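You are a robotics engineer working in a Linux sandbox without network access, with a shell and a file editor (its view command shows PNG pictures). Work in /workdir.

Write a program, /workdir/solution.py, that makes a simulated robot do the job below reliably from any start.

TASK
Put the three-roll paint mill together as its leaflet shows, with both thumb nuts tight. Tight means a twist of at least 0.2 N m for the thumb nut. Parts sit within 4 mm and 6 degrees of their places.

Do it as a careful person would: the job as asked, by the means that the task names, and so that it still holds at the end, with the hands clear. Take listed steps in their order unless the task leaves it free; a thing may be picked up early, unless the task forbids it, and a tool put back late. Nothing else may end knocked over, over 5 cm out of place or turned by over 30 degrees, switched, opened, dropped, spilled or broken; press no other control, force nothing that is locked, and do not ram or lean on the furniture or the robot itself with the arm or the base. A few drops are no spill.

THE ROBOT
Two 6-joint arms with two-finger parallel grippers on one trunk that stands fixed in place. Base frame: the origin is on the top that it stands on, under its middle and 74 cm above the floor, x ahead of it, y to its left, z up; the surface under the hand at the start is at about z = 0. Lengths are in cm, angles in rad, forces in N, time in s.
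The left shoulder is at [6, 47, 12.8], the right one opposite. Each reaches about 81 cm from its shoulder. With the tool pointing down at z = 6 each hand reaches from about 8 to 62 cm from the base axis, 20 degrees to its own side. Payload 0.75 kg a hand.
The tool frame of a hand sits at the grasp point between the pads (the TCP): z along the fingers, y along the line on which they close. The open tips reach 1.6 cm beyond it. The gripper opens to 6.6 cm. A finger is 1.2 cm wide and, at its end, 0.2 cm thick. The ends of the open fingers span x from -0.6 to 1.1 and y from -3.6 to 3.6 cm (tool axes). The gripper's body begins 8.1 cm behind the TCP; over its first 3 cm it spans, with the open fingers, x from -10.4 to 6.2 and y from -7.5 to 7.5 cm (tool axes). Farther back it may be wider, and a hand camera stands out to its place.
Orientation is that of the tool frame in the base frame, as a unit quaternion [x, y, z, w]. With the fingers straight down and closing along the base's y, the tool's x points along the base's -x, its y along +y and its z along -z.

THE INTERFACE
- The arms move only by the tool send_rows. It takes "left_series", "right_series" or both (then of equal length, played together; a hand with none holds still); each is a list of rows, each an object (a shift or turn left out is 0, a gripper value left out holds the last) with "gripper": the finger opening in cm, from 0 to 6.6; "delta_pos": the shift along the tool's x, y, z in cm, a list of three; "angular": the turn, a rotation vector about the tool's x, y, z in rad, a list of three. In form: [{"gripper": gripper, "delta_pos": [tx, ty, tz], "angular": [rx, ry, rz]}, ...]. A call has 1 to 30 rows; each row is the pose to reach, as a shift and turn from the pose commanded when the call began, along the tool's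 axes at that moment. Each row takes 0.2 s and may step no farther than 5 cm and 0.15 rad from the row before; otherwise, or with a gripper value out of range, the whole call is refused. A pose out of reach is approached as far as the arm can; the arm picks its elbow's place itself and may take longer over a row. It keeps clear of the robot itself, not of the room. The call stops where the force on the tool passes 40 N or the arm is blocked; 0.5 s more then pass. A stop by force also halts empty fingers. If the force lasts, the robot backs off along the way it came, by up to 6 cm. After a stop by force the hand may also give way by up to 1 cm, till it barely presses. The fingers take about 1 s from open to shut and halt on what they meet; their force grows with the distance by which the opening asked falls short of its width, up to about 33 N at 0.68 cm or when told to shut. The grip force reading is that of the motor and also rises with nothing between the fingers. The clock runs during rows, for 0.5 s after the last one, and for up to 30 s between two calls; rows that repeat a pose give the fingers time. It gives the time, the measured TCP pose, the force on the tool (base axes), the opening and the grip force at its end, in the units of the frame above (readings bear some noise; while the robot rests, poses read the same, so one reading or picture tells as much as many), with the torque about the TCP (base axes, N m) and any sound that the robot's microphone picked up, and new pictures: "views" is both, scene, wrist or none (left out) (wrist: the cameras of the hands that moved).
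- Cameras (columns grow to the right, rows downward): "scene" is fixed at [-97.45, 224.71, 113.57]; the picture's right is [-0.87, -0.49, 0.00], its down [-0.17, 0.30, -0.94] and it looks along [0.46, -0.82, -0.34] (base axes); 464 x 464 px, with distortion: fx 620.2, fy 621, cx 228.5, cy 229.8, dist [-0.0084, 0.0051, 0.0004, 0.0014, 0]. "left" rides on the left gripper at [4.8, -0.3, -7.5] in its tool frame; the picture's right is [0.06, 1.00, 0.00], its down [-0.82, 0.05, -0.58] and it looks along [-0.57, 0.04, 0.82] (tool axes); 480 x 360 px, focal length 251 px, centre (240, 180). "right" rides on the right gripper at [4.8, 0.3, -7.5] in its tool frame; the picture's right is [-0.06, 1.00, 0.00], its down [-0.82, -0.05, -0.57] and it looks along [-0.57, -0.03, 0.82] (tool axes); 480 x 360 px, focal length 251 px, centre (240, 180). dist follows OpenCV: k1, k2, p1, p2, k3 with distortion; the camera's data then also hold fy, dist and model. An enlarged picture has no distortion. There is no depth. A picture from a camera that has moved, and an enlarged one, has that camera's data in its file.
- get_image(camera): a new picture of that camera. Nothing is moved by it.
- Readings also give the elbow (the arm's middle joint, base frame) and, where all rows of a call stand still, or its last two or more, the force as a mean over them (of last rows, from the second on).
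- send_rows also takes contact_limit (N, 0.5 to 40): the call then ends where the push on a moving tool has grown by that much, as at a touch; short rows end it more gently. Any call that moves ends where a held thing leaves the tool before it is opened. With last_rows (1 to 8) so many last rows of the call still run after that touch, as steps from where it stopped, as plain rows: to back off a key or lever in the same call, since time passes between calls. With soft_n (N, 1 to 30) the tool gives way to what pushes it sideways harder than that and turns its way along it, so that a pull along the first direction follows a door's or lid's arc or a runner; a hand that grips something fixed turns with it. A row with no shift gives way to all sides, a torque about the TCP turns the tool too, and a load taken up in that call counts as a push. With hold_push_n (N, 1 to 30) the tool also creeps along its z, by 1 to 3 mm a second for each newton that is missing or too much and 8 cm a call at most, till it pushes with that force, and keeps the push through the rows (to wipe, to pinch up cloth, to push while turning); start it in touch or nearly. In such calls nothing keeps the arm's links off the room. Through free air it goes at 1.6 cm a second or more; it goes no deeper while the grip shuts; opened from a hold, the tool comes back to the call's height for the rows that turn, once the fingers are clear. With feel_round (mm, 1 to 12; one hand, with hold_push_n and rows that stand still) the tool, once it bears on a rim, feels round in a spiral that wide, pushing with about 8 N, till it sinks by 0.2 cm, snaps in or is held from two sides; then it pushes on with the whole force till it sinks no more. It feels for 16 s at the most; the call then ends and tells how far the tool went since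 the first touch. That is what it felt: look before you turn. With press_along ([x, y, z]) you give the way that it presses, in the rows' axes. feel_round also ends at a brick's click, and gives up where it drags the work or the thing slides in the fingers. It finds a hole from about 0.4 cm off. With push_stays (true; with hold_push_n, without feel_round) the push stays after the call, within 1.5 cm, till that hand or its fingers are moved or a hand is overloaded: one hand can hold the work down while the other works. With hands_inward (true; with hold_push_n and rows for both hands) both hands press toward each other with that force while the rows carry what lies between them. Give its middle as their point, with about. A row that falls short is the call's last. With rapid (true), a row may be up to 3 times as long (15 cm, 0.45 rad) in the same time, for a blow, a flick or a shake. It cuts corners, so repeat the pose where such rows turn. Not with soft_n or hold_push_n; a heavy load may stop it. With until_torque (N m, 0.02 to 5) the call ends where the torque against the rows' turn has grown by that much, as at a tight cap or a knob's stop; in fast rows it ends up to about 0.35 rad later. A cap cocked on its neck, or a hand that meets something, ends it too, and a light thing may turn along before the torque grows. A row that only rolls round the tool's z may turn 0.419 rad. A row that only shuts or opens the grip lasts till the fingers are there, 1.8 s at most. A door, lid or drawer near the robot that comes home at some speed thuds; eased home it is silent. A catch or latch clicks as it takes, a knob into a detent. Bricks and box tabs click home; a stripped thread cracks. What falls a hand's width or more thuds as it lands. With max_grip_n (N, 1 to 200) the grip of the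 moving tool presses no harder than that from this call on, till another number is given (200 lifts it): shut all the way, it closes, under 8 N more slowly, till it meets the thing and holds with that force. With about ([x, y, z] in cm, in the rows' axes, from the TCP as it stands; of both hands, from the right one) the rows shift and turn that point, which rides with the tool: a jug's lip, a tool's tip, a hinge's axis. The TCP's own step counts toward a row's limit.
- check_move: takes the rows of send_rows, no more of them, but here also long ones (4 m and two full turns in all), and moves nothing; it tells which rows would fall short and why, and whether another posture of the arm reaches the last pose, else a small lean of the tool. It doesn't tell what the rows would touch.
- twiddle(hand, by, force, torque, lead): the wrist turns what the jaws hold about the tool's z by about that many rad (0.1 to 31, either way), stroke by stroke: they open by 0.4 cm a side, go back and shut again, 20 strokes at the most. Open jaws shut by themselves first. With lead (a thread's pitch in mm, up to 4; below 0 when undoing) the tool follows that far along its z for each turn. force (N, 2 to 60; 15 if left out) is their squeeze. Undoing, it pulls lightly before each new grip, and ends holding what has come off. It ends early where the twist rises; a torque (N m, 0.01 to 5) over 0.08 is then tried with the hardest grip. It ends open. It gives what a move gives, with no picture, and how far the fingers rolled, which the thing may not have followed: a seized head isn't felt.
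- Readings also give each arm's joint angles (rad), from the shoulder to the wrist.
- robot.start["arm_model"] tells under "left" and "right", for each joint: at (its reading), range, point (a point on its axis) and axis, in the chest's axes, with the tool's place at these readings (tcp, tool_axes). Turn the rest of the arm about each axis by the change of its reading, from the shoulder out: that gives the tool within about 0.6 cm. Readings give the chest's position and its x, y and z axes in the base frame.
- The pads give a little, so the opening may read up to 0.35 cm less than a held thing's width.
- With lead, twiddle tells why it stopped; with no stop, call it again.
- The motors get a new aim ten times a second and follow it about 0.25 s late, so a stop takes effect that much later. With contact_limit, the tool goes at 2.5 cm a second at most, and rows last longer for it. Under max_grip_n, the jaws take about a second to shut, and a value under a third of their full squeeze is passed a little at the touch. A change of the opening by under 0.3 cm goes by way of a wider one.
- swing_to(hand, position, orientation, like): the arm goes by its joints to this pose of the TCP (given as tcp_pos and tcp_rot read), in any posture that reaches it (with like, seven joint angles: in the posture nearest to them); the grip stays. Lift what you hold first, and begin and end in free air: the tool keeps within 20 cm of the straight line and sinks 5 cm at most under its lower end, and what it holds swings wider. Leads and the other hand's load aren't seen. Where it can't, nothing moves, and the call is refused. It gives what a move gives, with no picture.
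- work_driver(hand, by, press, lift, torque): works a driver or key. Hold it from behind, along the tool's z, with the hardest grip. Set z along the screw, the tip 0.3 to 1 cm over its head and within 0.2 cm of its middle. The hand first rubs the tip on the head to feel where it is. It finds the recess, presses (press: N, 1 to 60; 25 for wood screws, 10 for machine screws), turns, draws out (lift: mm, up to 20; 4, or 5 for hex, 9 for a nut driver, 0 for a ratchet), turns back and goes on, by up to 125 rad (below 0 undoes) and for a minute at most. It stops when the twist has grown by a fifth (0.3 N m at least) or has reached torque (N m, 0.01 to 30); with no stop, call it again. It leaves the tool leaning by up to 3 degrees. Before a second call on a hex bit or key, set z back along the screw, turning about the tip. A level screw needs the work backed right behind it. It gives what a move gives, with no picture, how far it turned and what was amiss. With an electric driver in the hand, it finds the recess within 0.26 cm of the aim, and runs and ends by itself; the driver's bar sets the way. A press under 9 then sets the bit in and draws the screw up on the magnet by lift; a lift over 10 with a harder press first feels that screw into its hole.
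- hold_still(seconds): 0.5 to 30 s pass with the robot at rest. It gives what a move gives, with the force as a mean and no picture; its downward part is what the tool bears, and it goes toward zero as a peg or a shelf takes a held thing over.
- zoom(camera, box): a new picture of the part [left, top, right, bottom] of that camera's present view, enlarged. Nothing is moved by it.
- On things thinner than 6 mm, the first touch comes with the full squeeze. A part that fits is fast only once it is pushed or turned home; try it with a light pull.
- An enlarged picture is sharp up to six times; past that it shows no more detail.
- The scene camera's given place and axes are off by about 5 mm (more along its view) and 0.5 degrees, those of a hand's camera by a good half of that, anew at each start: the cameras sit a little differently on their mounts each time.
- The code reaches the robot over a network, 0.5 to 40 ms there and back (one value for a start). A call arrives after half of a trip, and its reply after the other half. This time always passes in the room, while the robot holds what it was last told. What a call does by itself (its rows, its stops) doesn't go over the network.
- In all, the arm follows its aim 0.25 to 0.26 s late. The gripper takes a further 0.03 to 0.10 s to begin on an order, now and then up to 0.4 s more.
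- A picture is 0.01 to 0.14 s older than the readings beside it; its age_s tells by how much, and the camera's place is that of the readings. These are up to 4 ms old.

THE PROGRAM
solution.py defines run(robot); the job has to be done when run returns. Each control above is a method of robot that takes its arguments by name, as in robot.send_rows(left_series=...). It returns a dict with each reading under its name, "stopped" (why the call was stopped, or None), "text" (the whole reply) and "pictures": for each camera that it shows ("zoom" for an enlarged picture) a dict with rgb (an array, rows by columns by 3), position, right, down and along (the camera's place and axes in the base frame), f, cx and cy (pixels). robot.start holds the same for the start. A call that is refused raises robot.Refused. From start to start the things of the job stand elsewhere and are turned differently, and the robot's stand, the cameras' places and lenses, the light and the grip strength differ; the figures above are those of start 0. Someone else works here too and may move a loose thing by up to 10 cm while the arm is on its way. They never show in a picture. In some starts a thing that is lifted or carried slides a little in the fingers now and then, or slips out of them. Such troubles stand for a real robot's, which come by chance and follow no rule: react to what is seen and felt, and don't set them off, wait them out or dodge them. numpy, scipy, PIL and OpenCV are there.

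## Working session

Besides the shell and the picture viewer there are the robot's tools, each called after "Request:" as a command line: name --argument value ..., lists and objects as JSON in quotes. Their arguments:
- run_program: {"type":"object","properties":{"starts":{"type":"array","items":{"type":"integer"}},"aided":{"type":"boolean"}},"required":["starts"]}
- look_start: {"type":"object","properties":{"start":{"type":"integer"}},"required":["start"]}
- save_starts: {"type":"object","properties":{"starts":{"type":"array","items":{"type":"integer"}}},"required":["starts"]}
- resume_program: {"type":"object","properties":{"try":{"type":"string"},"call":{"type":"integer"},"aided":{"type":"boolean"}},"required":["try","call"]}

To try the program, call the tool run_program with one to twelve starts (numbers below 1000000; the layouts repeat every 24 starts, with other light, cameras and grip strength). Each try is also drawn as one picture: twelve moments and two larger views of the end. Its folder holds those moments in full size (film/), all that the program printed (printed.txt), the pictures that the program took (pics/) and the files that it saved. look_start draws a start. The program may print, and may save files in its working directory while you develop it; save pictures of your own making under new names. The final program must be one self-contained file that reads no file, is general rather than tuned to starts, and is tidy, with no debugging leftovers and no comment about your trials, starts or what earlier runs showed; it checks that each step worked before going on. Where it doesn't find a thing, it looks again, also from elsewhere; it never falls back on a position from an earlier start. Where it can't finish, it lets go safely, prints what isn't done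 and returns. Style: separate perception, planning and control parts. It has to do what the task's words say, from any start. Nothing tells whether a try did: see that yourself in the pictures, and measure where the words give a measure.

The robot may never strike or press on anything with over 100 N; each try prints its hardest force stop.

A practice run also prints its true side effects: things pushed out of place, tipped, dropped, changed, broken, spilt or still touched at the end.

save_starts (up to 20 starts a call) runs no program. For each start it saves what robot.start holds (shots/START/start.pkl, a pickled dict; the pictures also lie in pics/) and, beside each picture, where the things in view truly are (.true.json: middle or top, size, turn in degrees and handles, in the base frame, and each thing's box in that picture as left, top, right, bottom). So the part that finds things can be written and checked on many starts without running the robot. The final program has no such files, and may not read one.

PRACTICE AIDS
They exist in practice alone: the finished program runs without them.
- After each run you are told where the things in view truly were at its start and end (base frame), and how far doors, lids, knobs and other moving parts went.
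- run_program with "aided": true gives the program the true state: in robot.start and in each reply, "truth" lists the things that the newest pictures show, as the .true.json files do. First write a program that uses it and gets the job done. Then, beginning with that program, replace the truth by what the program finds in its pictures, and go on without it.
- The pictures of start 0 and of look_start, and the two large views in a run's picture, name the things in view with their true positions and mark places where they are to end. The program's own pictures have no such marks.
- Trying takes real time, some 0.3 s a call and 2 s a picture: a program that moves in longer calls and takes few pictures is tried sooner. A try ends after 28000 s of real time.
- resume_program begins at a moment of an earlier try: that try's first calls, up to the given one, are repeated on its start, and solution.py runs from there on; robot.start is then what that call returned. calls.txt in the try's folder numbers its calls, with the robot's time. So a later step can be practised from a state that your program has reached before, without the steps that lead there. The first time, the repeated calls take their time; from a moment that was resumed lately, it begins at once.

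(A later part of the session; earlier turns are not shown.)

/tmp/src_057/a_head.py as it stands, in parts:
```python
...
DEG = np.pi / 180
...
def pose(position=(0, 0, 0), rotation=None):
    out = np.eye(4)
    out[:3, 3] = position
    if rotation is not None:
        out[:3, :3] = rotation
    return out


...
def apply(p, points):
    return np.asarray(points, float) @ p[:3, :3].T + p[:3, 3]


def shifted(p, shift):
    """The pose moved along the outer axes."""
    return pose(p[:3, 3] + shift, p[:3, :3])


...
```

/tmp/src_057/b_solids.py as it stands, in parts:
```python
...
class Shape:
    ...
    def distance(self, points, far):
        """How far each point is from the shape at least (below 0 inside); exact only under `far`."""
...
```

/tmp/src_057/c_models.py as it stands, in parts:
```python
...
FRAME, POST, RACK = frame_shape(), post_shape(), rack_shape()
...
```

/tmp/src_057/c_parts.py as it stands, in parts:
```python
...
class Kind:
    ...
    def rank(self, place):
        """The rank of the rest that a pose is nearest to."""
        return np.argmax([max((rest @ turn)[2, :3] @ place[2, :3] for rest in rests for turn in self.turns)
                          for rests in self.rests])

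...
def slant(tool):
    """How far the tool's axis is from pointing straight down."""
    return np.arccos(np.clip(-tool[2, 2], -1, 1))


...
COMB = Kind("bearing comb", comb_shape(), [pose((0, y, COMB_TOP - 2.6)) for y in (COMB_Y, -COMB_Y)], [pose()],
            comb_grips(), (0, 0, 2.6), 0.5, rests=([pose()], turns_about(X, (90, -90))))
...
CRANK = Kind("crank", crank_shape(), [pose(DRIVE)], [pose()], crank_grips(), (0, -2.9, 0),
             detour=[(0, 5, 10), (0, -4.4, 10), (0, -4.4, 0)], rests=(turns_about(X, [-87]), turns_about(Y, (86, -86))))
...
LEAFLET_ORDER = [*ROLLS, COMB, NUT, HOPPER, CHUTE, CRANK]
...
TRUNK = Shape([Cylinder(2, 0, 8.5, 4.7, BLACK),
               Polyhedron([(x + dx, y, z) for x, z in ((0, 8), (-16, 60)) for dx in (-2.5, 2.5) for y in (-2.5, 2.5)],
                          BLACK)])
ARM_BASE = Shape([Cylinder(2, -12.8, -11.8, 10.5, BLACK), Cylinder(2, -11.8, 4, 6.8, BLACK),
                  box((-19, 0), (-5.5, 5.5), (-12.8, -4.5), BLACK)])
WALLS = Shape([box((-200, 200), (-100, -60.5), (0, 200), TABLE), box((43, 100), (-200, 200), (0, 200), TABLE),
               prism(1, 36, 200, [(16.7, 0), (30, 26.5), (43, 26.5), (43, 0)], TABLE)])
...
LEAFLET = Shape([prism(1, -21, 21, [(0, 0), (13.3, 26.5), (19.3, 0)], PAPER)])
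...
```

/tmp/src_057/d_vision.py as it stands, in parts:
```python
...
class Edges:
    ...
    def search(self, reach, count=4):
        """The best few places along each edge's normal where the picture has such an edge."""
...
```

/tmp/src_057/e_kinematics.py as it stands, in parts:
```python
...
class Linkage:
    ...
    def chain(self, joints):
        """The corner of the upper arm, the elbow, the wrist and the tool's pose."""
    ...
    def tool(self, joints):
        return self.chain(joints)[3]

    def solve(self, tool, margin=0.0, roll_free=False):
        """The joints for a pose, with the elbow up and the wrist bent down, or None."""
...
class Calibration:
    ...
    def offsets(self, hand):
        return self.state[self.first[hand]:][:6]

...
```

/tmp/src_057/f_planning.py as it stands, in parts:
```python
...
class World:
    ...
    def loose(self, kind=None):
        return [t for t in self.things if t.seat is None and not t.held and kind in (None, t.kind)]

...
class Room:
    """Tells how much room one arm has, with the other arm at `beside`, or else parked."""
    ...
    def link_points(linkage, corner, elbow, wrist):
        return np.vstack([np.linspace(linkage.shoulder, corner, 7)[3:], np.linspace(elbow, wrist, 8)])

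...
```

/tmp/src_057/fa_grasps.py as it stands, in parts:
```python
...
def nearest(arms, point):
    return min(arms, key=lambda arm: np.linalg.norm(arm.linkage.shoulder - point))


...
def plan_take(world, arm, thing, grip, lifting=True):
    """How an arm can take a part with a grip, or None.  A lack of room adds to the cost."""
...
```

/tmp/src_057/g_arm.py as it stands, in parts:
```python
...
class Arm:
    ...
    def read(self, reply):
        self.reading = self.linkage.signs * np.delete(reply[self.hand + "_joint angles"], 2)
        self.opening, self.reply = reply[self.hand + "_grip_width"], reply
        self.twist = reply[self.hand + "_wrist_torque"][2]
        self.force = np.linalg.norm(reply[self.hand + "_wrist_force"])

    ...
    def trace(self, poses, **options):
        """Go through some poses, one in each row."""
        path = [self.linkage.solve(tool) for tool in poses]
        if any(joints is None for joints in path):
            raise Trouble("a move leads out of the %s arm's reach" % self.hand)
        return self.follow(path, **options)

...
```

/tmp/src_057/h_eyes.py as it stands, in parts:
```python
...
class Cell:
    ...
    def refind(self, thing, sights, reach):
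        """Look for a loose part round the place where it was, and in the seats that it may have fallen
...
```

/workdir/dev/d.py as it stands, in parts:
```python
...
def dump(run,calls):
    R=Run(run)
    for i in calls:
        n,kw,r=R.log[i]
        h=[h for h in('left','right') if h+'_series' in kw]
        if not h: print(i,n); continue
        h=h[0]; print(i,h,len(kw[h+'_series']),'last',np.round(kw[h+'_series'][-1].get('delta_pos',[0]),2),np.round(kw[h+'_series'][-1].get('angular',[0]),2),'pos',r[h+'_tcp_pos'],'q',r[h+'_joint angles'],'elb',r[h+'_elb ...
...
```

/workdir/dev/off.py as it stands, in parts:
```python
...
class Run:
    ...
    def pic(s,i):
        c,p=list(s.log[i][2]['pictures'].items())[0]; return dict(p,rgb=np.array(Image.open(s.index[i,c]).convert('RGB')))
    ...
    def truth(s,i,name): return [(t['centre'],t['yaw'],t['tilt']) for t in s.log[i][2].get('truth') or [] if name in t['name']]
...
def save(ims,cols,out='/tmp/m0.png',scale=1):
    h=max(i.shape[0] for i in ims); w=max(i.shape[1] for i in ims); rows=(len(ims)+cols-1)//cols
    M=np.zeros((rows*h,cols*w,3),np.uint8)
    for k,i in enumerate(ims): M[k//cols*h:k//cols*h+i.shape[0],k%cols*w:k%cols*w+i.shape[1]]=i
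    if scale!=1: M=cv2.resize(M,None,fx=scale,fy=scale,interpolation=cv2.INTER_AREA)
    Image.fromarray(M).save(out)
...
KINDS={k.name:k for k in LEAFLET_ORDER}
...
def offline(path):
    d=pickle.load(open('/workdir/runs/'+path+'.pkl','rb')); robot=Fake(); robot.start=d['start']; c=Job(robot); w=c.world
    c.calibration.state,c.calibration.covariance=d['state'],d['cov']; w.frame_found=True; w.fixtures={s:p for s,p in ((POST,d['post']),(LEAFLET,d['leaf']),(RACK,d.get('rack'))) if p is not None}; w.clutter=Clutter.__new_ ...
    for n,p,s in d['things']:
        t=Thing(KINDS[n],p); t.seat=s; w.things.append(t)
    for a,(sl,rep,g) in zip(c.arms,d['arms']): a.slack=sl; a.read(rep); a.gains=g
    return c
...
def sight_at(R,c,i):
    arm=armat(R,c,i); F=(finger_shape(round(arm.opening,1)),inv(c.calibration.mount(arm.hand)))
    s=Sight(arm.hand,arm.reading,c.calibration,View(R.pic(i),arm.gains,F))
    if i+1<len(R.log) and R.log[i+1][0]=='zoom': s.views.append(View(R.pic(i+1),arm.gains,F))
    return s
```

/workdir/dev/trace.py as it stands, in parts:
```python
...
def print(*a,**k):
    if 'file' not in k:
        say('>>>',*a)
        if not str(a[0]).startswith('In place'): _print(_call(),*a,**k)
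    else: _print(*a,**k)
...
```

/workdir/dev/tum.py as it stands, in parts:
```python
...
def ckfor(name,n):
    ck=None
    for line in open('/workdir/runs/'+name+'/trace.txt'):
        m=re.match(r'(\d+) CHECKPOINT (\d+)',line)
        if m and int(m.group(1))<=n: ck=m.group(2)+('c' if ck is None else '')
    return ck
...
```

```bash
cd /workdir && cat src/f_planning.py; cat dev/off.py dev/why.py
```

```text
# ======================================================================================
# Planning: what stands where, and ways round it
# ======================================================================================


class Thing:
    """A part: loose at `place`, in the mill at `seat` (in the mill's axes), or in a hand.  Once it has
    been handled, it may lie in any way."""

    def __init__(self, kind, place, handled=False):
        self.kind, self.place, self.seat, self.held, self.handled = kind, place, None, False, handled
        self.doubt = PATTERNS[kind].doubt

    @property
    def centre(self):
        return apply(self.place, self.kind.shape.centre)


class World:
    """What is known of the bench."""

    def __init__(self, calibration):
        self.calibration, self.things = calibration, []
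        self.frame_found, self.fixtures, self.clutter, self.tries = False, {}, None, []
        self.robot = [(TRUNK, pose())] + [(ARM_BASE, pose(k.shoulder)) for k in calibration.linkages.values()]

    def place_of(self, thing):
        return thing.place if thing.seat is None else self.calibration.frame() @ thing.seat

    def grounded(self, kind, place):
        """A part's pose, raised if it would be sunk in the bench or in the frame's foot."""
        points = apply(inv(self.calibration.frame()) @ place, kind.points)
        foot = FRAME.solids[0].corners
        over_foot = ((points > foot.min(0) + 0.5) & (points < foot.max(0) - 0.5))[:, :2].all(1)
        return shifted(place, max(0, (over_foot * foot[:, 2].max() - points[:, 2]).max()) * Z)

    def tried(self, arm, tool):
        """How often an arm has tried to take or put a part with its tool about there."""
        return sum(other is arm and np.less(gap(tool, place), (2.0, 0.3)).all() for other, place in self.tries)

    def loose(self, kind=None):
        return [t for t in self.things if t.seat is None and not t.held and kind in (None, t.kind)]

    def seated_at(self, seat):
        return next((t for t in self.things if t.seat is not None and gap(t.seat, seat)[0] < 0.5), None)

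    def scene(self, without=()):
        """The shapes and poses of all known things that are not in a hand."""
        scene = [(t.kind.shape, self.place_of(t)) for t in self.things if not t.held and t not in without]
        fixed = [(FRAME, self.calibration.frame())] * self.frame_found + list(self.fixtures.items())
        return scene + [(shape, place) for shape, place in fixed if shape not in without] + self.robot

    def obstacles(self, without=()):
        """The scene and the walls.  Till the leaflet is found, all of the bench's rear is avoided."""
        rear = [] if LEAFLET in self.fixtures else [(LEAFLET, pose((46, y, 0))) for y in (-21, 21)]
        return self.scene(without) + rear + [(WALLS, self.calibration.frame())] * self.frame_found


class Room:
    """Tells how much room one arm has, with the other arm at `beside`, or else parked."""

    LINK_RADII = np.array([4.0, 4.0, 4.5, 6.0] + [4.0] * 8)
    FOOT_GUARD = 13.0  # the robot lets no hand come nearer than this to the foot of an arm
    FAR = 4.0

    def __init__(self, world, arm, opening=None, load=None, without=(), beside=None, berth=0.0):
        """load is the points of a held part, in the tool's axes; berth is added round the gripper's body."""
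        self.linkage, self.clutter = arm.linkage, world.clutter
        self.obstacles = [(shape, inv(place), apply(place, shape.centre)) for shape, place in world.obstacles(without)]
        self.hand = hand_points(round(arm.opening if opening is None else opening, 1))
        self.points = self.hand if load is None else np.vstack([self.hand, load])
        self.radii = berth * (self.points[:, 2] < -7)
        self.feet = np.array([[*one.linkage.shoulder[:2], 2.0] for one in (arm, arm.other)])
        _, _, wrist, tool = chain = arm.other.linkage.chain(arm.other.parking if beside is None else beside)
        self.other = np.vstack([self.link_points(arm.other.linkage, *chain[:3]),
                                apply(tool, HAND_BODY.corners), np.linspace(wrist, tool[:3, 3], 5)])

    @staticmethod
    def link_points(linkage, corner, elbow, wrist):
        return np.vstack([np.linspace(linkage.shoulder, corner, 7)[3:], np.linspace(elbow, wrist, 8)])

    def __call__(self, joints):
        corner, elbow, wrist, tool = self.linkage.chain(joints)
        links, carried = self.link_points(self.linkage, corner, elbow, wrist), apply(tool, self.points)
        room = min(cdist(carried, links[:4]).min() - self.LINK_RADII[0],
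                   cdist(carried[:len(self.hand)], self.feet).min() - self.FOOT_GUARD)
        return min(room, self.around(np.vstack([carried, links]), np.r_[self.radii, self.LINK_RADII]))

    def of_hand(self, tool):
        return self.around(apply(tool, self.points), self.radii)

    def around(self, points, radius):
        """The room round some balls."""
        room = min(self.FAR, points[:, 2].min(), (cdist(points, self.other).min(1) - radius).min() - self.LINK_RADII[0])
        for shape, inward, centre in self.obstacles:
            near = np.flatnonzero(((points - centre) ** 2).sum(1) < (shape.radius + radius + room) ** 2)
            if len(near):
                distance = shape.distance(apply(inward, points[near]), radius[near] + room)
                room = min(room, (distance - radius[near]).min())
        return room if self.clutter is None else min(room, (self.clutter.distance(points) - radius).min())


JOINT_REACH = np.array([55, 55, 45, 20, 20, 12])


def joint_distance(a, b):
    """About how far a point of the arm moves at most between two joint vectors."""
    return np.linalg.norm((b - a) * JOINT_REACH, axis=-1)


def joint_line(a, b, stride):
    """Joint vectors from a (left out) to b, a stride apart at most."""
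    return np.linspace(a, b, 1 + max(1, int(np.ceil(joint_distance(a, b) / stride))))[1:]


def grow_trees(start, goal, allowed, draws):
    """A path of allowed joint vectors, from two trees that grow toward the draws and each other, or None."""
    def grow(tree, aim, most):
        path = min(tree, key=lambda path: joint_distance(path[-1], aim))
        for joints in joint_line(path[-1], aim, 1.5)[:most]:
            if not allowed(joints):
                break
            path = path + [joints]
        tree.append(path)
        return path

    trees = [[start]], [[goal]]
    for turn, draw in enumerate(draws):
        first = grow(trees[turn % 2], draw, 10)
        second = grow(trees[1 - turn % 2], first[-1], None)
        if joint_distance(first[-1], second[-1]) < 1e-6:
            return second + first[::-1] if turn % 2 else first + second[::-1]
    return None


def plan_route(room, start, goal):
    """Waypoints from start to goal in joint space, with as wide a berth as can be found, or None."""
    ends, random = [(q, room(q) - 0.2) for q in (start, goal)], np.random.default_rng(0)

    def allowed(joints):
        needed = min([margin] + [least + 0.12 * margin * joint_distance(joints, end) for end, least in ends])
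        return room(joints) > needed

    def draws(count):
        yield goal
        for scatter in np.linspace(0.15, 0.9, count):
            joints = start + random.uniform(-0.1, 1.1) * (goal - start)
            joints += scatter * random.normal(size=6) * [0.5, 0.5, 0.7, 0.3, 0.7, 0.5]
            solved = room.linkage.solve(room.linkage.tool(joints), 0.05)
            if solved is not None and np.allclose(solved, joints, atol=1e-3):
                yield joints

    for margin, count in ((2.0, 200), (1.0, 300), (0.4, 600)):
        path, route = grow_trees(start, goal, allowed, draws(count)), [start]
        while path:
            ahead = range(len(path) - 1, 0, -3)
            k = next((k for k in ahead if all(map(allowed, joint_line(route[-1], path[k], 1.5)))), 0)
            route, path = route + [path[k]], path[k + 1:]
        if len(route) > 1:
            return route[1:]
    return None


SIGHT_LINE = unit([-0.3, 0, 1])


def plan_viewpoint(room, mount, point, distance, spin=0.0, lean=0.0):
    """Joints from which the hand's camera has a point above the fingertips in its picture.

    The tool is to lean outward from the shoulder and spin about its own axis about as much as asked."""
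    away = point - room.linkage.shoulder
    outward, choices = np.arctan2(away[1], away[0]), []
    for tilt, toward, turn, scale in itertools.product((0, -0.3, 0.3, 0.55, 0.8), (0, -0.9, 0.9),
                                                       np.arange(-2.4, 2.5, 0.4), (1, 1.25)):
        axes = rot(Z * (outward + toward)) @ rot(-Y * tilt) @ rot(Z * (turn - toward)) @ DOWN
        cost = abs(turn - spin) + 3 * abs(tilt - lean) + abs(toward) + 5 * (scale - 1)
        choices.append((cost, pose(point - axes @ (mount[:3, 3] + scale * distance * SIGHT_LINE), axes)))
    for _, tool in sorted(choices, key=lambda choice: choice[0]):
        joints = room.linkage.solve(tool, 0.1)
        if joints is not None and room(joints) > 3.0:
            return joints
    return None
import glob,pickle,json,sys,os,time
for _f in sorted(glob.glob('/workdir/src/*.py'))+['/workdir/dev/rec.py']: exec(compile(open(_f).read(),_f,'exec'))
from PIL import Image
class Run:
    def __init__(s,name):
        s.dir=f"/workdir/runs/{name}"; s.log,s.notes=pickle.load(open(s.dir+'/log.pkl','rb'))
        s.files=sorted(glob.glob(s.dir+'/pics/*.png'),key=lambda f:int(os.path.basename(f).split('_')[0]))
        s.files=s.files[len(s.log[0][2]['pictures']):]
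        s.index={}; k=0
        for i,(n,kw,r) in enumerate(s.log):
            if i==0: continue
            for c in sorted(r['pictures']): s.index[i,c]=s.files[k] if k<len(s.files) else None; k+=1
    def pic(s,i):
        c,p=list(s.log[i][2]['pictures'].items())[0]; return dict(p,rgb=np.array(Image.open(s.index[i,c]).convert('RGB')))
    def reply(s,i):
        r=dict(s.log[i][2]); r['pictures']={c:dict(p,rgb=np.array(Image.open(s.index[i,c] if i else f'{s.dir}/pics/000_{c}.png').convert('RGB'))) for c,p in r['pictures'].items()}; return r
    def truth(s,i,name): return [(t['centre'],t['yaw'],t['tilt']) for t in s.log[i][2].get('truth') or [] if name in t['name']]
def draw(view,items,others=(),scale=1,rot180=True):
    im=np.clip(view.raw,0,255).astype(np.uint8)
    if scale!=1: im=cv2.resize(im,None,fx=scale,fy=scale,interpolation=cv2.INTER_CUBIC)
    for k,(shape,place) in enumerate(items):
        e=Edges(shape,place,view,list(others)+[x for j,x in enumerate(items) if j!=k])
        if not len(e): continue
        e.search(3)
        ok=((e.quality>0.3)&(np.abs(e.offsets)<1.3)).any(1)
        for p,o in zip(e.pixels,ok):
            cv2.circle(im,tuple(int(round(v)) for v in ((p+0.5)*scale-0.5)*8),8,(0,255,0) if o else (255,0,0),-1,cv2.LINE_AA,3)
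    return np.ascontiguousarray(im[::-1,::-1]) if rot180 else im
def save(ims,cols,out='/tmp/m0.png',scale=1):
    h=max(i.shape[0] for i in ims); w=max(i.shape[1] for i in ims); rows=(len(ims)+cols-1)//cols
    M=np.zeros((rows*h,cols*w,3),np.uint8)
    for k,i in enumerate(ims): M[k//cols*h:k//cols*h+i.shape[0],k%cols*w:k%cols*w+i.shape[1]]=i
    if scale!=1: M=cv2.resize(M,None,fx=scale,fy=scale,interpolation=cv2.INTER_AREA)
    Image.fromarray(M).save(out)
def show(R,calls,cols=3,scale=1):
    ims=[]
    for i in calls:
        im=np.ascontiguousarray(R.pic(i)['rgb'][::-1,::-1]); cv2.putText(im,str(i),(5,20),0,0.7,(255,0,0),2); ims.append(im)
    save(ims,cols,scale=scale)
KINDS={k.name:k for k in LEAFLET_ORDER}
class Fake: Refused=KeyError
def offline(path):
    d=pickle.load(open('/workdir/runs/'+path+'.pkl','rb')); robot=Fake(); robot.start=d['start']; c=Job(robot); w=c.world
    c.calibration.state,c.calibration.covariance=d['state'],d['cov']; w.frame_found=True; w.fixtures={s:p for s,p in ((POST,d['post']),(LEAFLET,d['leaf']),(RACK,d.get('rack'))) if p is not None}; w.clutter=Clutter.__new__(Clutter); w.clutter.__dict__=d['clutter']; w.clutter.field=w.clutter.field if d.get('v2') else w.clutter.distances(w.clutter.field<0)
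    for n,p,s in d['things']:
        t=Thing(KINDS[n],p); t.seat=s; w.things.append(t)
    for a,(sl,rep,g) in zip(c.arms,d['arms']): a.slack=sl; a.read(rep); a.gains=g
    return c
def armat(R,c,i):
    hand=R.log[i][1]['camera']; arm=c.left if hand=='left' else c.right
    while hand+'_joint angles' not in R.log[i][2]: i-=1
    arm.read(R.log[i][2]); return arm
def fits(R,calls,tags=None,cols=3,base=0,scale=1):
    ims=[]; shapes={k.name:k.shape for k in LEAFLET_ORDER}; shapes.update(frame=FRAME,post=POST,rack=RACK)
    for c in calls:
        for i,t,n in R.notes:
            if t=='fit' and i+base==c and (tags is None or n['tag2'] in tags):
                v=View(R.pic(n['call']),n['gains'],(finger_shape(round(n['opening'],1)),inv(n['mount'])))
                im=draw(v,[(shapes[n['shape']],n['place'])],[(shapes[a],p) for a,p in n['others']],scale=scale); cv2.putText(im,'%d %s'%(c,n['tag2']),(5,20),0,0.7,(255,255,0),2); ims.append(im)
    save(ims,cols)
def sight_at(R,c,i):
    arm=armat(R,c,i); F=(finger_shape(round(arm.opening,1)),inv(c.calibration.mount(arm.hand)))
    s=Sight(arm.hand,arm.reading,c.calibration,View(R.pic(i),arm.gains,F))
    if i+1<len(R.log) and R.log[i+1][0]=='zoom': s.views.append(View(R.pic(i+1),arm.gains,F))
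    return s
exec(open('/workdir/dev/plan_all.py').read())
def why(c,arm,th,g,op=None):
    w=c.world; tool=th.place@g.tool; q=arm.linkage.solve(tool,0.06)
    if q is None: return 'reach'
    room=Room(w,arm,op or g.width+0.9,without=[th]); corner,elbow,wrist,t=arm.linkage.chain(q)
    P=apply(t,room.points); L=room.link_points(arm.linkage,corner,elbow,wrist)
    names={k.shape:k.name for k in LEAFLET_ORDER}; names.update({FRAME:'frame',LEAFLET:'leaf',WALLS:'wall',POST:'post',TRUNK:'trunk',ARM_BASE:'base'})
    d=[(round(s.distance(apply(i,P),4).min(),2),names[s],room.points[s.distance(apply(i,P),4).argmin()].round(1).tolist()) for s,i,_ in room.obstacles]+[(round((s.distance(apply(i,L),9)-room.LINK_RADII).min(),2),'L'+names[s],0) for s,i,_ in room.obstacles]+[(round(w.clutter.distance(P).min(),2),'clutter',0)]
    return min(d)
if __name__=='__main__':
    c,w,T=surveyed('4')
    print(w.leaflet[:3,3],w.calibration.state[:3])
    for k in LEAFLET_ORDER[:5]:
        for th,seat in zip(w.loose(k),k.seats): th.seat=seat
    th=w.loose(HOPPER)[0]; print(th.place[:3,3],heading(th.place)/DEG)
    for arm in c.arms:
        for g in HOPPER.grips: print(arm.hand,round(g.cost,2),why(c,arm,th,g))
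```

```bash
cd /workdir && f(){ awk -v a=$2 -v b=$3 '$1>=a && $1<=b' runs/058_start$1/trace.txt | grep -v -E 'push|rub|frame True|misfit|neighbour|unsettled' | cut -c1-170; echo; }; f 150 305 525 | grep -v held; f 150 670 760; f 158 220 400 | grep -v -E 'SURVEY|held'
```

```text
310 DROPPED bearing comb share 0.43 from [27.06 -2.33 14.59] true [16.5, -1.5, 0.8] y-6 t90
310 >>> Trouble: the fingers read 0.0 cm, which is not the bearing comb
321   refind bearing comb True [0, 0.66, 0.53] [16.38 -1.73  0.83] y167 up [ 0. -1. -0.] moved 18.6 true [16.5, -1.5, 0.8] y-6 t90
327   refind bearing comb True [0.6, 0.61, 0.49] [16.42 -1.66  0.85] y166 up [ 0. -1.  0.] moved 0.1 true [16.5, -1.5, 0.8] y-6 t90
327 TAKE bearing comb left slant 35 at [ 0.   -0.38  0.6 ] open 2.51 cost 2.3 out [[0.0, 0.0, 5.0]]
335    measure s0.82 n998 d[ 0.19 -0.13  0.17] [-1.6 -0.5 -0.2] a0.91 [16.54 -1.88  0.98] y167 true [16.5, -1.5, 0.8] y-6 t90
338    measure s0.81 n1056 d[ 0.08  0.02 -0.07] [ 0.2  0.1 -0. ] a0.89 [16.45 -1.94  0.96] y167 true [16.5, -1.5, 0.8] y-6 t90
353  SET DOWN [14.   24.    0.19] up [ 0.  -0.2  1. ] slant 39
366   refind bearing comb True [0, 0.64, 0.55] [11.29  0.25  0.81] y-179 up [-0. -1. -0.] moved 4.7 true [11.6, 0.5, 0.8] y1 t90
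372   refind bearing comb True [0.58, 0.58, 0.5] [11.29  0.32  0.86] y-179 up [-0. -1. -0.] moved 0.1 true [11.6, 0.5, 0.8] y1 t90
372 TAKE bearing comb left slant 36 at [ 0.   -0.38  0.6 ] open 2.51 cost 0.8 out [[0.0, 0.0, 5.0]]
377    measure s0.82 n995 d[ 0.34 -0.1   0.27] [-0.1 -0.4 -1. ] a0.90 [11.56 -0.02  0.95] y-179 true [11.6, 0.5, 0.8] y1 t90
380    measure s0.84 n1076 d[-0.05  0.05  0.06] [ 0.2 -0.1  0.1] a0.92 [11.62  0.02  0.9 ] y-179 true [11.6, 0.5, 0.8] y1 t90
393  SET DOWN [12.   24.    0.19] up [ 0.  -0.2  1. ] slant 39
405   refind bearing comb True [0, 0.71, 0.61] [5.38 1.84 0.9 ] y7 up [-0.  -1.   0.1] moved 3.7 true [5.7, 2.1, 0.8] y14 t90
411   refind bearing comb True [0.58, 0.6, 0.48] [5.6  2.12 0.9 ] y7 up [ 0. -1.  0.] moved 0.4 true [5.7, 2.1, 0.8] y14 t90
411 TAKE bearing comb left slant 20 at [0.  0.  0.8] open 2.51 cost 1.0 out [[0.0, 0.0, 11.0]]
415    measure s0.57 n658 d[-0.39 -0.07  0.1 ] [ 1.1 -0.   1.3] a0.84 [5.55 1.72 0.96] y8 true [5.7, 2.1, 0.8] y14 t90
419    measure s0.49 n838 d[ 0.03  0.09 -0.07] [-1.4 -0.1 -0.1] a0.86 [5.61 1.75 0.87] y8 true [5.7, 2.1, 0.8] y14 t90
431  SET DOWN [13.58 23.09  0.8 ] up [ 0. -1.  0.] slant 58
444   refind bearing comb True [0, 0.85, 0.67] [14.8  17.66  0.87] y130 up [ 0.  1. -0.] moved 6.7 true [15.2, 17.9, 0.8] y-48 t90
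450   refind bearing comb True [0.64, 0.69, 0.52] [14.87 17.64  0.81] y131 up [0. 1. 0.] moved 0.1 true [15.2, 17.9, 0.8] y-48 t90
450 TAKE bearing comb left slant 27 at [0.  0.4 0.6] open 2.51 cost 0.7 out [[0.0, 0.0, 5.0]]
455    measure s0.03 n491 d[-2.32 -1.53  2.55] [-3.   0.3 -2.4] a-1.00 NONE true [15.5, 25.2, 0.8] y-56 t90
455 >>> Trouble: the bearing comb does not show where it was
464   refind bearing comb True [0, 0.79, 0.65] [15.08 24.93  0.93] y-56 up [-0.  -1.   0.1] moved 7.1 true [15.5, 25.2, 0.8] y-56 t90
470   refind bearing comb True [0.58, 0.61, 0.51] [15.13 24.83  0.81] y-56 up [ 0. -1. -0.] moved 0.1 true [15.5, 25.2, 0.8] y-56 t90
470 TAKE bearing comb left slant 0 at [0.  0.3 1.3] open 4.6 cost 0.0 out [[0.0, 0.0, 5.0]]
475    measure s0.74 n632 d[ 0.31 -0.03 -0.07] [ 1.8 -0.2 -0. ] a0.96 [15.42 24.94  0.84] y-55 true [15.5, 25.2, 0.8] y-56 t90
478    measure s0.71 n655 d[ 0.01 -0.04 -0.01] [ 0.4 -0.   0.1] a0.98 [15.44 24.94  0.87] y-55 true [15.5, 25.2, 0.8] y-56 t90
486  SET DOWN [13.58 23.09  0.8 ] up [ 0. -1.  0.] slant 0
499   PUT bearing comb true [12.0, 24.1, 0.8] y-30 t90
505   refind bearing comb True [0.63, 0.64, 0.51] [11.65 23.85  0.85] y149 up [0. 1. 0.] moved 0.5 true [12.0, 24.1, 0.8] y-30 t90
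505 TAKE bearing comb left slant 34 at [0.   0.38 0.6 ] open 2.51 cost 0.8 out [[0.0, 0.0, 5.0]]
509    measure s0.85 n971 d[-0.48 -0.38 -0.25] [ 1.2  0.2 -0.5] a0.90 [12.1  24.13  0.46] y149 true [12.0, 24.1, 0.8] y-30 t90
513    measure s0.85 n1049 d[-0.    0.08 -0.09] [ 0.1  0.1 -0. ] a0.92 [12.18 24.09  0.53] y149 true [12.0, 24.1, 0.8] y-30 t90
522 >>> Trouble: the fingers met something on their way to the bearing comb
522 >>> FAILED bearing comb

672    NOTE heard thud
674 DROPPED thumb nut share 0.60 from [ 36.37 -15.63  14.33] true [36.7, -15.5, 0.8] y149 t0
674 >>> Trouble: the fingers read 0.0 cm, which is not the thumb nut
685   refind thumb nut True [0.74, 0.74, 0.6] [ 36.31 -15.81   0.76] y20 up [ 0. -0.  1.] moved 0.2 true [36.7, -15.5, 0.8] y149 t0
685 TAKE thumb nut right slant 0 at [0.  0.  0.3] open 4.5600000000000005 cost 2.9 out [[0.0, 0.0, 8.0]]
689    measure s0.60 n148 d[-0.04 -0.03 -0.03] [0.3 2.  0. ] a0.99 [ 36.35 -15.84   0.73] y20 true [36.7, -15.5, 0.8] y149 t0
694    measure s0.57 n168 d[-0.11 -0.02  0.06] [ 0.3  0.4 -0.1] a0.99 [ 36.41 -15.93   0.78] y20 true [36.7, -15.5, 0.8] y149 t0
698 >>> Trouble: the fingers met something on their way to the thumb nut
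710   refind thumb nut True [0.74, 0.75, 0.6] [ 36.28 -15.81   0.76] y20 up [ 0. -0.  1.] moved 0.2 true [36.7, -15.5, 0.8] y149 t0
710 TAKE thumb nut right slant 0 at [0.  0.  0.3] open 4.5600000000000005 cost 3.8 out [[0.0, 0.0, 8.0]]
714    measure s0.57 n146 d[-0.03 -0.03 -0.04] [0.4 0.8 0. ] a0.99 [ 36.32 -15.83   0.72] y20 true [36.7, -15.5, 0.8] y149 t0
721    measure s0.56 n174 d[-0.08 -0.04  0.14] [0.  0.8 0. ] a0.99 [ 36.39 -15.89   0.86] y20 true [36.7, -15.5, 0.8] y149 t0
727 >>> Trouble: the fingers met something on their way to the thumb nut
738   refind thumb nut True [0.74, 0.75, 0.6] [ 36.28 -15.86   0.78] y20 up [0. 0. 1.] moved 0.1 true [36.7, -15.5, 0.8] y149 t0
738 TAKE thumb nut right slant 0 at [0.  0.  0.3] open 4.5600000000000005 cost 4.7 out [[0.0, 0.0, 8.0]]
742    measure s0.61 n145 d[ 0.02 -0.05 -0.06] [-0.5  0.1 -0. ] a0.99 [ 36.32 -15.82   0.71] y20 true [36.7, -15.5, 0.8] y149 t0
748    measure s0.54 n173 d[-0.08 -0.05  0.05] [ 0.5  0.5 -0.1] a0.99 [ 36.4  -15.89   0.76] y20 true [36.7, -15.5, 0.8] y149 t0
752 >>> Trouble: stopped in row 4 (right hand): the force on the tool passed its limit at 41 N (the readings are from after the stop)

223 DROPPED black-gear roll share 0.23 from [36.26 18.61 10.02] true [43.7, 45.2, 2.0] y-13 t74
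223 >>> Trouble: the fingers read 0.0 cm, which is not the black-gear roll
234   refind black-gear roll False [0, 0] [35.77 18.85  2.09] y-26 up [-0.  0.  1.] moved 0.0 true [43.7, 45.2, 2.0] y-13 t74
238   refind black-gear roll False [0, 0] [35.77 18.85  2.09] y-26 up [-0.  0.  1.] moved 0.0 true [43.7, 45.2, 2.0] y-13 t74
242   refind black-gear roll False [0, 0] [35.77 18.85  2.09] y-26 up [-0.  0.  1.] moved 0.0 true [43.7, 45.2, 2.0] y-13 t74
242 >>> Trouble: the black-gear roll is not where it was
278 >>> Trouble: no black-gear roll is to be seen
316 >>> Trouble: no black-gear roll is to be seen
350 >>> Trouble: no black-gear roll is to be seen
394   refind black-gear roll True [0.67, 0.53] [43.14 45.43  2.02] y-13 up [0. 0. 1.] moved 5.3 true [43.7, 45.2, 2.0] y-13 t74
400   refind black-gear roll True [0.63, 0.51] [43.15 45.42  2.06] y-13 up [-0.  0.  1.] moved 0.0 true [43.7, 45.2, 2.0] y-13 t74
400 TAKE black-gear roll left slant 0 at [ 0.   0.3 -0.7] open 6.0 cost 0.0 out [[0.0, 0.0, 5.0]]
```

```bash
cd /workdir && f(){ awk -v a=$2 -v b=$3 '$1>=a && $1<=b' runs/058_start$1/trace.txt | grep -v -E 'push|rub|frame True|misfit|neighbour|unsettled' | cut -c1-170; echo; }; f 150 340 356;f 150 385 395; f 150 425 433;  f 145 425 725 | grep -v -E 'measure|refind'; python3 - <<'E'
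exec(open('/workdir/dev/off.py').read())
R=Run('058_start150')
for i in list(range(346,356))+list(range(517,523)):
    n,kw,r=R.log[i]
    if n=='send_rows': print(i,r['left_tcp_pos'],r['left_grip_width'],r['left_gripper_force'],r['left_wrist_force'],(r['stopped'] or '')[:200])
    else: print(i,n,R.truth(i,'comb'))
E
```

```text
353    held s0.72 n463 d[0.01 0.01 0.02] [ 0.1 -0.3  0.2] w 1.12 [16.45 -1.82  5.53] y167 true [16.4, -1.4, 5.4] y-86 t90
353  SET DOWN [14.   24.    0.19] up [ 0.  -0.2  1. ] slant 39
354 >>> Trouble: stopped in row 11 (left hand): the held thing left the tool

393    held s0.76 n442 d[0.02 0.03 0.03] [ 0.5  0.3 -0.3] w 1.12 [11.78  0.3   5.63] y-179 true [11.8, 0.7, 5.5] y-49 t90
393  SET DOWN [12.   24.    0.19] up [ 0.  -0.2  1. ] slant 39
394 >>> Trouble: stopped in row 8 (left hand): the held thing left the tool

431    held s0.26 n374 d[-0.22 -0.61 -0.3 ] [-1.4  0.3  1.2] w 1.12 [ 6.08  2.08 10.8 ] y8 true [6.2, 2.4, 10.7] y10 t131
431  SET DOWN [13.58 23.09  0.8 ] up [ 0. -1.  0.] slant 58
432 >>> Trouble: stopped in row 17 (left hand): the held thing left the tool

427    held s0.93 n201 d[-0.    0.02 -0.05] [0.2 0.6 0.2] w 1.56 [ 19.34 -22.57   6.68] y157 true [20.2, -22.7, 6.8] y158 t0
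429    NOTE heard thud
431 DROPPED bearing comb share 0.32 from [ 22.37 -18.42  10.12] true [24.1, -18.4, 0.8] y29 t90
431 >>> Trouble: the fingers read 0.0 cm, which is not the bearing comb
440 TAKE bearing comb right slant 1 at [0.  0.3 1.3] open 4.6 cost 0.0 out [[0.0, 0.0, 5.0]]
455    held s0.54 n306 d[ 0.03 -0.06  0.  ] [ 0.7 -0.4 -0. ] w 2.61 [ 23.18 -18.56   5.7 ] y-151 true [24.0, -18.6, 5.7] y19 t90
455  SET DOWN [ 30.   -53.83   0.8 ] up [ 0. -1.  0.] slant 0
460    held s0.71 n313 d[ 0.01 -0.03  0.01] [ 0.6  0.2 -0. ] w 2.61 [ 29.6  -51.3    5.34] y-90 true [30.9, -51.5, 5.2] y-68 t88
471   PUT bearing comb true [31.4, -52.2, 0.8] y91 t90
478 TAKE bearing comb right slant 27 at [ 0.  -0.4  0.6] open 2.51 cost 0.7 out [[0.0, 0.0, 5.0]]
494    held s0.84 n89 d[-0.01 -0.06 -0.04] [ 1.  -0.3 -0.3] w 1.13 [ 29.64 -52.25   5.59] y-89 true [31.1, -52.4, 5.5] y8 t90
494  SET DOWN [ 12.   -16.     0.19] up [-0.  -0.2  1. ] slant 47
497    held s0.71 n89 d[ 0.    0.13 -0.05] [-3.1  0.2  0. ] w 1.13 [ 11.99 -15.88   6.5 ] y-59 true [12.8, -16.2, 6.6] y-58 t21
509   PUT bearing comb true [12.4, -16.0, 1.9] y-58 t0
515 TAKE bearing comb right slant 0 at [-2.05  0.    1.87] open 3.6 cost 0.0 out [[0.0, 0.0, 5.0]]
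531    held s0.88 n241 d[ 0.03 -0.02  0.03] [-0.1 -0.6 -0.2] w 1.56 [ 11.74 -15.88   6.65] y-60 true [12.4, -16.1, 6.9] y-59 t0
532 >>> Trouble: stopped in row 10 (right hand): the held thing left the tool
547 TAKE bearing comb right slant 28 at [0.  0.4 0.6] open 2.51 cost 0.7 out [[0.0, 0.0, 5.0]]
555 >>> Trouble: the bearing comb does not show where it was
569 TAKE bearing comb right slant 29 at [0.  0.4 0.6] open 2.51 cost 0.7 out [[0.0, 0.0, 5.0]]
585    held s0.51 n82 d[-0.01  0.04  0.14] [-3.  -0.2 -0.4] w 1.13 [  9.07 -10.97   5.67] y-23 true [9.8, -11.3, 5.7] y-70 t90
585  SET DOWN [ 10.   -22.     0.19] up [-0.   0.2  1. ] slant 44
587    held s0.78 n81 d[0.   0.05 0.01] [-1.3  0.2  0. ] w 1.13 [ 10.32 -21.98   7.03] y-30 true [11.2, -22.2, 7.1] y-29 t13
598   PUT bearing comb true [10.6, -22.1, 1.9] y-28 t0
605 TAKE bearing comb right slant 0 at [-2.05  0.    1.87] open 3.6 cost 0.0 out [[0.0, 0.0, 5.0]]
620    held s0.89 n191 d[0.03 0.01 0.02] [-0.2 -0.3  0. ] w 1.56 [  9.72 -21.88   6.72] y-29 true [10.5, -22.2, 6.9] y-28 t0
623    held s0.88 n197 d[-0.02 -0.   -0.13] [-0.   2.9 -0. ] w 1.56 [32.41 -9.36 19.81] y-90 true [33.1, -9.5, 19.8] y-90 t3
625    held s0.76 n192 d[ 0.01 -0.    0.03] [-0.  -0.2 -0.1] w 1.56 [32.63 -9.5  12.37] y-91 true [33.3, -9.5, 12.4] y-90 t0
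625    frame False s0.39 n32 d[ 0.08 -0.   -0.  ] [ 0.   0.1 -0. ]
625  SEAT short 0.0 [ 1.02  0.3   1.46 -0.04  1.35 -2.1 ]
637    held s0.73 n176 d[ 0.   -0.    0.01] [ 0.   0.1 -0. ] w 1.56 [32.65 -9.66 10.87] y-91 true [33.3, -9.7, 10.9] y-90 t1
644    held s0.72 n146 d[-0.01 -0.01  0.01] [ 0.   0.  -0.1] w 1.56 [32.64 -9.62  9.82] y-90 true [33.4, -9.6, 9.9] y-90 t1
652 >>> In place bearing comb
652 CHECKPOINT 5 call 652
658 TAKE thumb nut left slant 0 at [0.  0.  0.3] open 4.5600000000000005 cost 0.4 out [[0.0, 0.0, 5.0]]
683    held s0.79 n65 d[ 0.11 -0.1   0.01] [-0.6 -0.5 -0. ] w 2.3 [16.83 -6.23  5.63] y-90 true [17.4, -6.5, 5.5] y-100 t1
684 >>> Trouble: stopped in row 9 (left hand): the held thing left the tool
698 TAKE thumb nut left slant 0 at [0.  0.  0.3] open 4.5600000000000005 cost 0.4 out [[0.0, 0.0, 5.0]]
718    held s0.82 n64 d[-0.07 -0.06  0.05] [ 0.3 -0.1 -0. ] w 2.3 [18.43 -5.18  5.73] y-90 true [19.0, -5.5, 5.5] y-82 t1
719 >>> Trouble: stopped in row 9 (left hand): the held thing left the tool

346 [17.03, -1.44, 2.88] 2.48 0.0 [-4.4, 10.2, 0.1] 
347 [16.93, -1.36, 2.6] 2.48 0.1 [5.0, -9.5, -1.9] 
348 [16.98, -1.34, 2.79] 2.48 0.1 [0.3, -0.9, -4.0] 
349 [15.99, -1.11, 1.46] 2.48 0.0 [5.5, -10.8, -2.8] 
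350 [15.94, -1.09, 1.44] 2.48 0.0 [0.8, -0.4, 1.6] 
351 [15.91, -1.08, 1.43] 1.12 21.1 [1.6, 0.1, 4.1] 
352 [15.85, -1.1, 6.0] 1.12 20.6 [0.2, -0.6, -6.5] 
353 get_image [([16.4, -1.4, 5.4], -86.0, 90), ([23.5, -32.6, 1.9], 51.0, 0)]
354 [14.84, 1.84, 9.03] 0.0 16.3 [-2.5, 7.6, 0.9] stopped in row 11 (left hand): the held thing left the tool; the commanded pose is now the measured one
355 [14.86, 1.75, 9.05] 1.6 0.0 [-2.5, 6.7, -1.0] 
517 [11.6, 23.15, 4.34] 2.46 0.0 [1.6, 0.2, 3.1] 
518 [11.57, 23.0, 4.5] 2.46 0.0 [-1.7, -4.0, -1.1] 
519 [11.65, 23.24, 4.15] 2.46 0.0 [0.9, -0.5, 1.8] 
520 [11.43, 22.8, 4.83] 2.46 0.1 [-0.9, -2.1, -2.3] 
521 [11.59, 23.1, 4.17] 2.46 0.1 [-1.9, -0.3, 2.9] 
522 [12.34, 22.01, 3.81] 2.53 1.1 [-5.7, 11.7, 29.0] 
```

```bash
cd /workdir && cat > dev/stuck.py <<'E'
exec(open('/workdir/dev/tum.py').read().split('CASES=')[0])
NAMES={k.shape:k.name for k in LEAFLET_ORDER}; NAMES.update({FRAME:'frame',LEAFLET:'leaf',WALLS:'wall',POST:'post',TRUNK:'trunk',ARM_BASE:'base',RACK:'rack'})
def stuck(name,n,kind,centre):
    R=Run(name); c=offline(name+'/ck'+ckfor(name,n)); kind=KINDS[kind]
    S=[sight_at(R,c,i) for i in [i for i in range(n-14,n+1) if R.log[i][0]=='get_image'][-2:]]
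    take=[l for l in open(R.dir+'/trace.txt') if 'refind '+kind.name+' True' in l and int(l.split()[0])<n and 'moved 0.' in l]
    k=int(ckfor(name,n).rstrip('c')); call=[int(l.split()[0]) for l in open(R.dir+'/trace.txt') if 'CHECKPOINT %d '%k in l][0]
    take=[l for l in take if int(l.split()[0])>call]
    p=np.array([float(v) for v in re.search(r'\] \[(.*?)\]',take[0]).group(1).split()])
    th=min(c.world.loose(kind),key=lambda t:np.linalg.norm(t.centre-p))
    cache='/tmp/stuck_%s_%d.pkl'%(name,n); th.handled=True
    if os.path.exists(cache): th.place=pickle.load(open(cache,'rb'))
    else:
        th.place=shifted(th.place,np.append(centre,1)-th.centre); assert c.refind(th,S,16); pickle.dump(th.place,open(cache,'wb'))
    for a in c.arms: a.reading=a.parking-c.calibration.offsets(a.hand)
    return R,c,th
def why(c,arm,th,g,op=None,back=0):
    w=c.world; tool=th.place@g.tool@pose(-Z*back); q=arm.linkage.solve(tool,0.06)
    if q is None: return (-9,'reach')
    room=Room(w,arm,op or g.width+0.9,without=[th]); corner,elbow,wrist,t=arm.linkage.chain(q)
    P=apply(t,room.points); L=room.link_points(arm.linkage,corner,elbow,wrist)
    d=[(round(s.distance(apply(i,P),4).min(),2),NAMES[s],room.points[s.distance(apply(i,P),4).argmin()].round(1).tolist()) for s,i,_ in room.obstacles]+[(round((s.distance(apply(i,L),9)-room.LINK_RADII).min(),2),'L'+NAMES[s],0) for s,i,_ in room.obstacles]+[(round(w.clutter.distance(P).min(),2),'clutter',0),(round(P[:,2].min(),2),'bench',0)]
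    return min(d)
def table(c,th,most=1.0):
    for arm in c.arms:
        for g in th.kind.grips:
            s=slant(th.place@g.tool)
            if s<most:
                y=why(c,arm,th,g)
                if y[1]!='reach' or arm is nearest(c.arms,th.centre):
                    t=plan_take(c.world,arm,th,g); print(arm.hand,'use',g.use,'at',apply(g.tool,(0.4,0,1.6)).round(1),'slant %d'%(s/DEG),y,t and round(t.cost,1))
E
python3 - <<'E'
exec(open('/workdir/dev/stuck.py').read())
R,c,th=stuck('058_start145',369,'bearing comb',(16.6,6.3)); print(th.place.round(2),COMB.rank(th.place)); table(c,th,1.2)
R2,c,th=stuck('058_start158',988,'crank',(44.3,-14.6)); print(th.place.round(2),CRANK.rank(th.place)); table(c,th,1.2)
ims=[np.ascontiguousarray(r.pic(i)['rgb'][::-1,::-1]) for r,i in [(R,368),(R,369),(R2,987),(R2,988)] if r.log[i][0] in('get_image','zoom')]
save([cv2.resize(i,(480,360)) for i in ims],2)
E
cat src/c_models.py | sed -n 1,124p
```

```text
# The mill's own axes: the origin is on the bench under the middle slot, x runs from the front
# (chute) to the rear (drive shaft), y to the side away from the crank, z up.
PITCH, SLOT, CHEEK_IN, CHEEK_OUT, CHEEK_TOP, ROLL_HEIGHT = 4.1, 0.645, 4.85, 6.41, 9.62, 7.16
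STUD_X, PIN_X, COMB_Y, COMB_TOP = -2.05, 2.265, 5.63, 10.38
DRIVE = np.array([8.0, -8.87, 7.19])
NUT_WIDTH = 2.56
CHUTE_PIN, CHUTE_SLOPE = np.array([-7.035, 0, 5.87]), 29 * DEG


def frame_shape():
    square = np.array([-0.48, 0.48])
    solids = [box((-11.55, 9.86), (-8.49, 8.49), (0, 1), BLUE),
              box((-10.67, -10.24), (-3.1, 3.1), (1, 3.3), BLUE, 0.5),
              Cylinder(1, -3.1, 3.1, 0.22, BLUE, (-10.455, 0, 3.35), 0.5),
              Cylinder(1, -CHEEK_IN, CHEEK_IN, 0.69, STEEL, DRIVE),
              Cylinder(1, -CHEEK_OUT, -6.76, 0.69, STEEL, DRIVE, 0),
              Cylinder(1, -6.76, -7.66, 1.27, BRASS, DRIVE, 0.2),
              Cylinder(1, -7.66, DRIVE[1], 0.89, STEEL, DRIVE),
              box(DRIVE[0] + square, (DRIVE[1], -11.06), DRIVE[2] + square, STEEL, 0.3)]
    stations = [-8.51, -7.48, -6.59, -5.81] + [x + side for x in (-PITCH, 0, PITCH) for side in (-SLOT, SLOT)]
    stations += [5.77, 9.42]
    heights = [7.08, 5.47, 7.08] + [CHEEK_TOP, 6.56] * 3 + [CHEEK_TOP, 8.52]
    for side in (-1, 1):
        solids += [box(xs, (side * CHEEK_IN, side * CHEEK_OUT), (1, top), BLUE)
                   for xs, top in zip(itertools.pairwise(stations), heights)]
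        solids += [Cylinder(2, CHEEK_TOP, 11.17, 0.4, STEEL, (STUD_X, side * COMB_Y, 0))]
        solids += [Cylinder(2, 1, 1.45, 0.485, STEEL, (x, side * 7.55, 0), 0.3) for x in (-10.08, 8.8)]
    return Shape(solids)


def roll_shape(left_gear, right_gear):
    """A roll along y.  A gear is (radius, material) or None."""
    solids = [Cylinder(1, -4.5, 4.5, 2.0, GRANITE), Cylinder(1, -4.6, 4.6, 1.89, STEEL)]
    for side, gear in ((1, left_gear), (-1, right_gear)):
        solids.append(Cylinder(1, side * 4.6, side * (7.7 if gear else 6.6), 0.6, STEEL))
        if gear:
            solids.append(Cylinder(1, side * 6.74, side * 7.53, *gear, trust=0.4))
    return Shape(solids)


def comb_shape():
    return Shape([box((-5.6, 5.6), (-0.8, 0.8), (1.84, 2.6), BLUE),
                  Cylinder(2, 2.6, 3.66, 0.3, STEEL, (PIN_X, 0, 0), 2.0),
                  Cylinder(2, 2.6, 2.61, 0.48, HOLE, (STUD_X, 0, 0), 2.0)]
                 + [box((x - 0.555, x + 0.555), (-0.795, 0.795), (0, 1.84), BRASS) for x in (-PITCH, 0, PITCH)])


def nut_shape():
    return Shape([Cylinder(2, 0.5, 1.5, 1.16, BRASS), Cylinder(2, 0.5, 1.33, 1.25, BRASS, trust=0.4),
                  Cylinder(2, 0, 0.5, 0.8, BRASS, trust=0.6), Cylinder(2, -0.01, 1.51, 0.425, HOLE)])


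def hopper_shape():
    wall, length, low, high, top = 0.235, 4.35, 1.49, 2.3, 4.0
    solids = []
    for s in (-1, 1):
        solids += [prism(1, wall - length, length - wall,
                         [(s * low, 0), (s * (low - wall), 0), (s * high, top), (s * (high - wall), top)], SHEET),
                   prism(1, s * (length - wall), s * length, [(-low, 0), (low, 0), (-high, top), (high, top)], SHEET),
                   box((-0.89, 0.89), (s * length, s * 6.5), (1.13, 1.39), SHEET),
                   Cylinder(2, 1.39, 1.4, 0.4, HOLE, (0, s * COMB_Y, 0))]
    return Shape(solids)


def chute_shape():
    """The origin is on the axis of the pins."""
    solids = [box((-7.0, 0.8), (-4.5, 4.5), (-0.42, -0.11), SHEET)]
    for s in (-1, 1):
        solids += [box((-7.0, 0.39), (s * 4.22, s * 4.5), (-0.11, 1.39), SHEET),
                   Cylinder(1, s * 4.5, s * 6.6, 0.4, STEEL)]
    return Shape(solids)


def crank_shape():
    """The origin is in the hub's inner face; y points toward the mill and the arm hangs down."""
    return Shape([Cylinder(1, -2.0, 0, 1.1, BLUE), box((-0.6, 0.6), (-0.88, -0.21), (-4.97, -0.9), BLUE),
                  Cylinder(1, -4.7, -0.88, 0.68, WOOD, (0, 0, -4.43), 0.4),
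                  box((-0.56, 0.56), (-2.01, 0.01), (-0.56, 0.56), HOLE, 0.5)])


def post_shape():
    """The wooden post on which the crank waits, in the crank's axes."""
    return Shape([box((-0.89, 0.89), (0.02, 1.38), (-6.48, 1.5), WOOD), box((-2, 2), (-1.2, 2), (-7.25, -6.48), WOOD),
                  box((-0.48, 0.48), (-2, 0.02), (-0.48, 0.48), STEEL, 0)])


def rack_shape():
    """The ribbed board that rolls may lie on."""
    return Shape([box((-10.4, 10.4), (-3.55, 3.55), (0, 1.4), WOOD)]
                 + [box((x - 0.3, x + 0.3), (-3.55, 3.55), (1.4, 2.05), WOOD, 0.5) for x in np.linspace(-9, 9, 6)])


FRAME, POST, RACK = frame_shape(), post_shape(), rack_shape()

# The hand, in the tool's axes.  A finger is given by its sections: z, x from and to, and y from
# and to, measured outward from the pad.
FULL_OPENING, FINGERTIP, FINGER_MIDDLE = 6.6, 1.6, 0.4
FINGER_SECTIONS = [(FINGERTIP, 0.0, 0.98, -0.03, 0.12), (-2.0, -1.6, 1.58, 0.46, 2.07), (-3.3, -2.2, 2.3, 0.6, 2.8),
                   (-4.7, -2.8, 2.8, 0.75, 3.0), (-7.3, -2.4, 2.2, 0.9, 3.0)]
HAND_BODY = Shape([box((-2.4, 3.3), (-7.6, 7.6), (-10, -7.2), BLACK), box((3.3, 6.2), (-1.3, 1.3), (-9.6, -7.3), BLACK),
                   box((-10.5, -3), (-2.8, 2.8), (-14.2, -9.2), BLACK), box((-3.2, 3), (-3, 3), (-20, -10), BLACK),
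                   box((-11.8, -11.7), (-2.4, 2.4), (-12.6, -10.3), BLACK)])


@functools.lru_cache(None)
def finger_shape(opening):
    solids = []
    for side in (-1, 1):
        rings = [[(x, side * (opening / 2 + y), z) for x in (x0, x1) for y in (y0, y1)]
                 for z, x0, x1, y0, y1 in FINGER_SECTIONS]
        solids += [Polyhedron(a + b, BLACK, trust=float(a is rings[0])) for a, b in itertools.pairwise(rings)]
    return Shape(solids)


@functools.lru_cache(None)
def hand_points(opening):
    """Points on and between the fingers and all through the gripper's body, for collision checks.
    The fingers' shape is generous, for masking them in pictures; they are a tenth slimmer."""
    fingers = finger_shape(opening)
    fine, coarse = fingers.wire(0.45), fingers.wire(1.2)
    points = np.vstack([fine[fine[:, 2] > -2], coarse[coarse[:, 2] <= -2]])
    points[:, 1] = 0.9 * points[:, 1] + 0.05 * opening * np.sign(points[:, 1])
    gap_points = list(itertools.product([0], np.linspace(-0.3, 0.3, 3) * opening, (-3.5, -5.5)))
    return np.vstack([points, gap_points] + [solid.lattice(2.4) for solid in HAND_BODY.solids])Traceback (most recent call last):
  File "<stdin>", line 2, in <module>
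  File "<string>", line 14, in stuck
AssertionError
```

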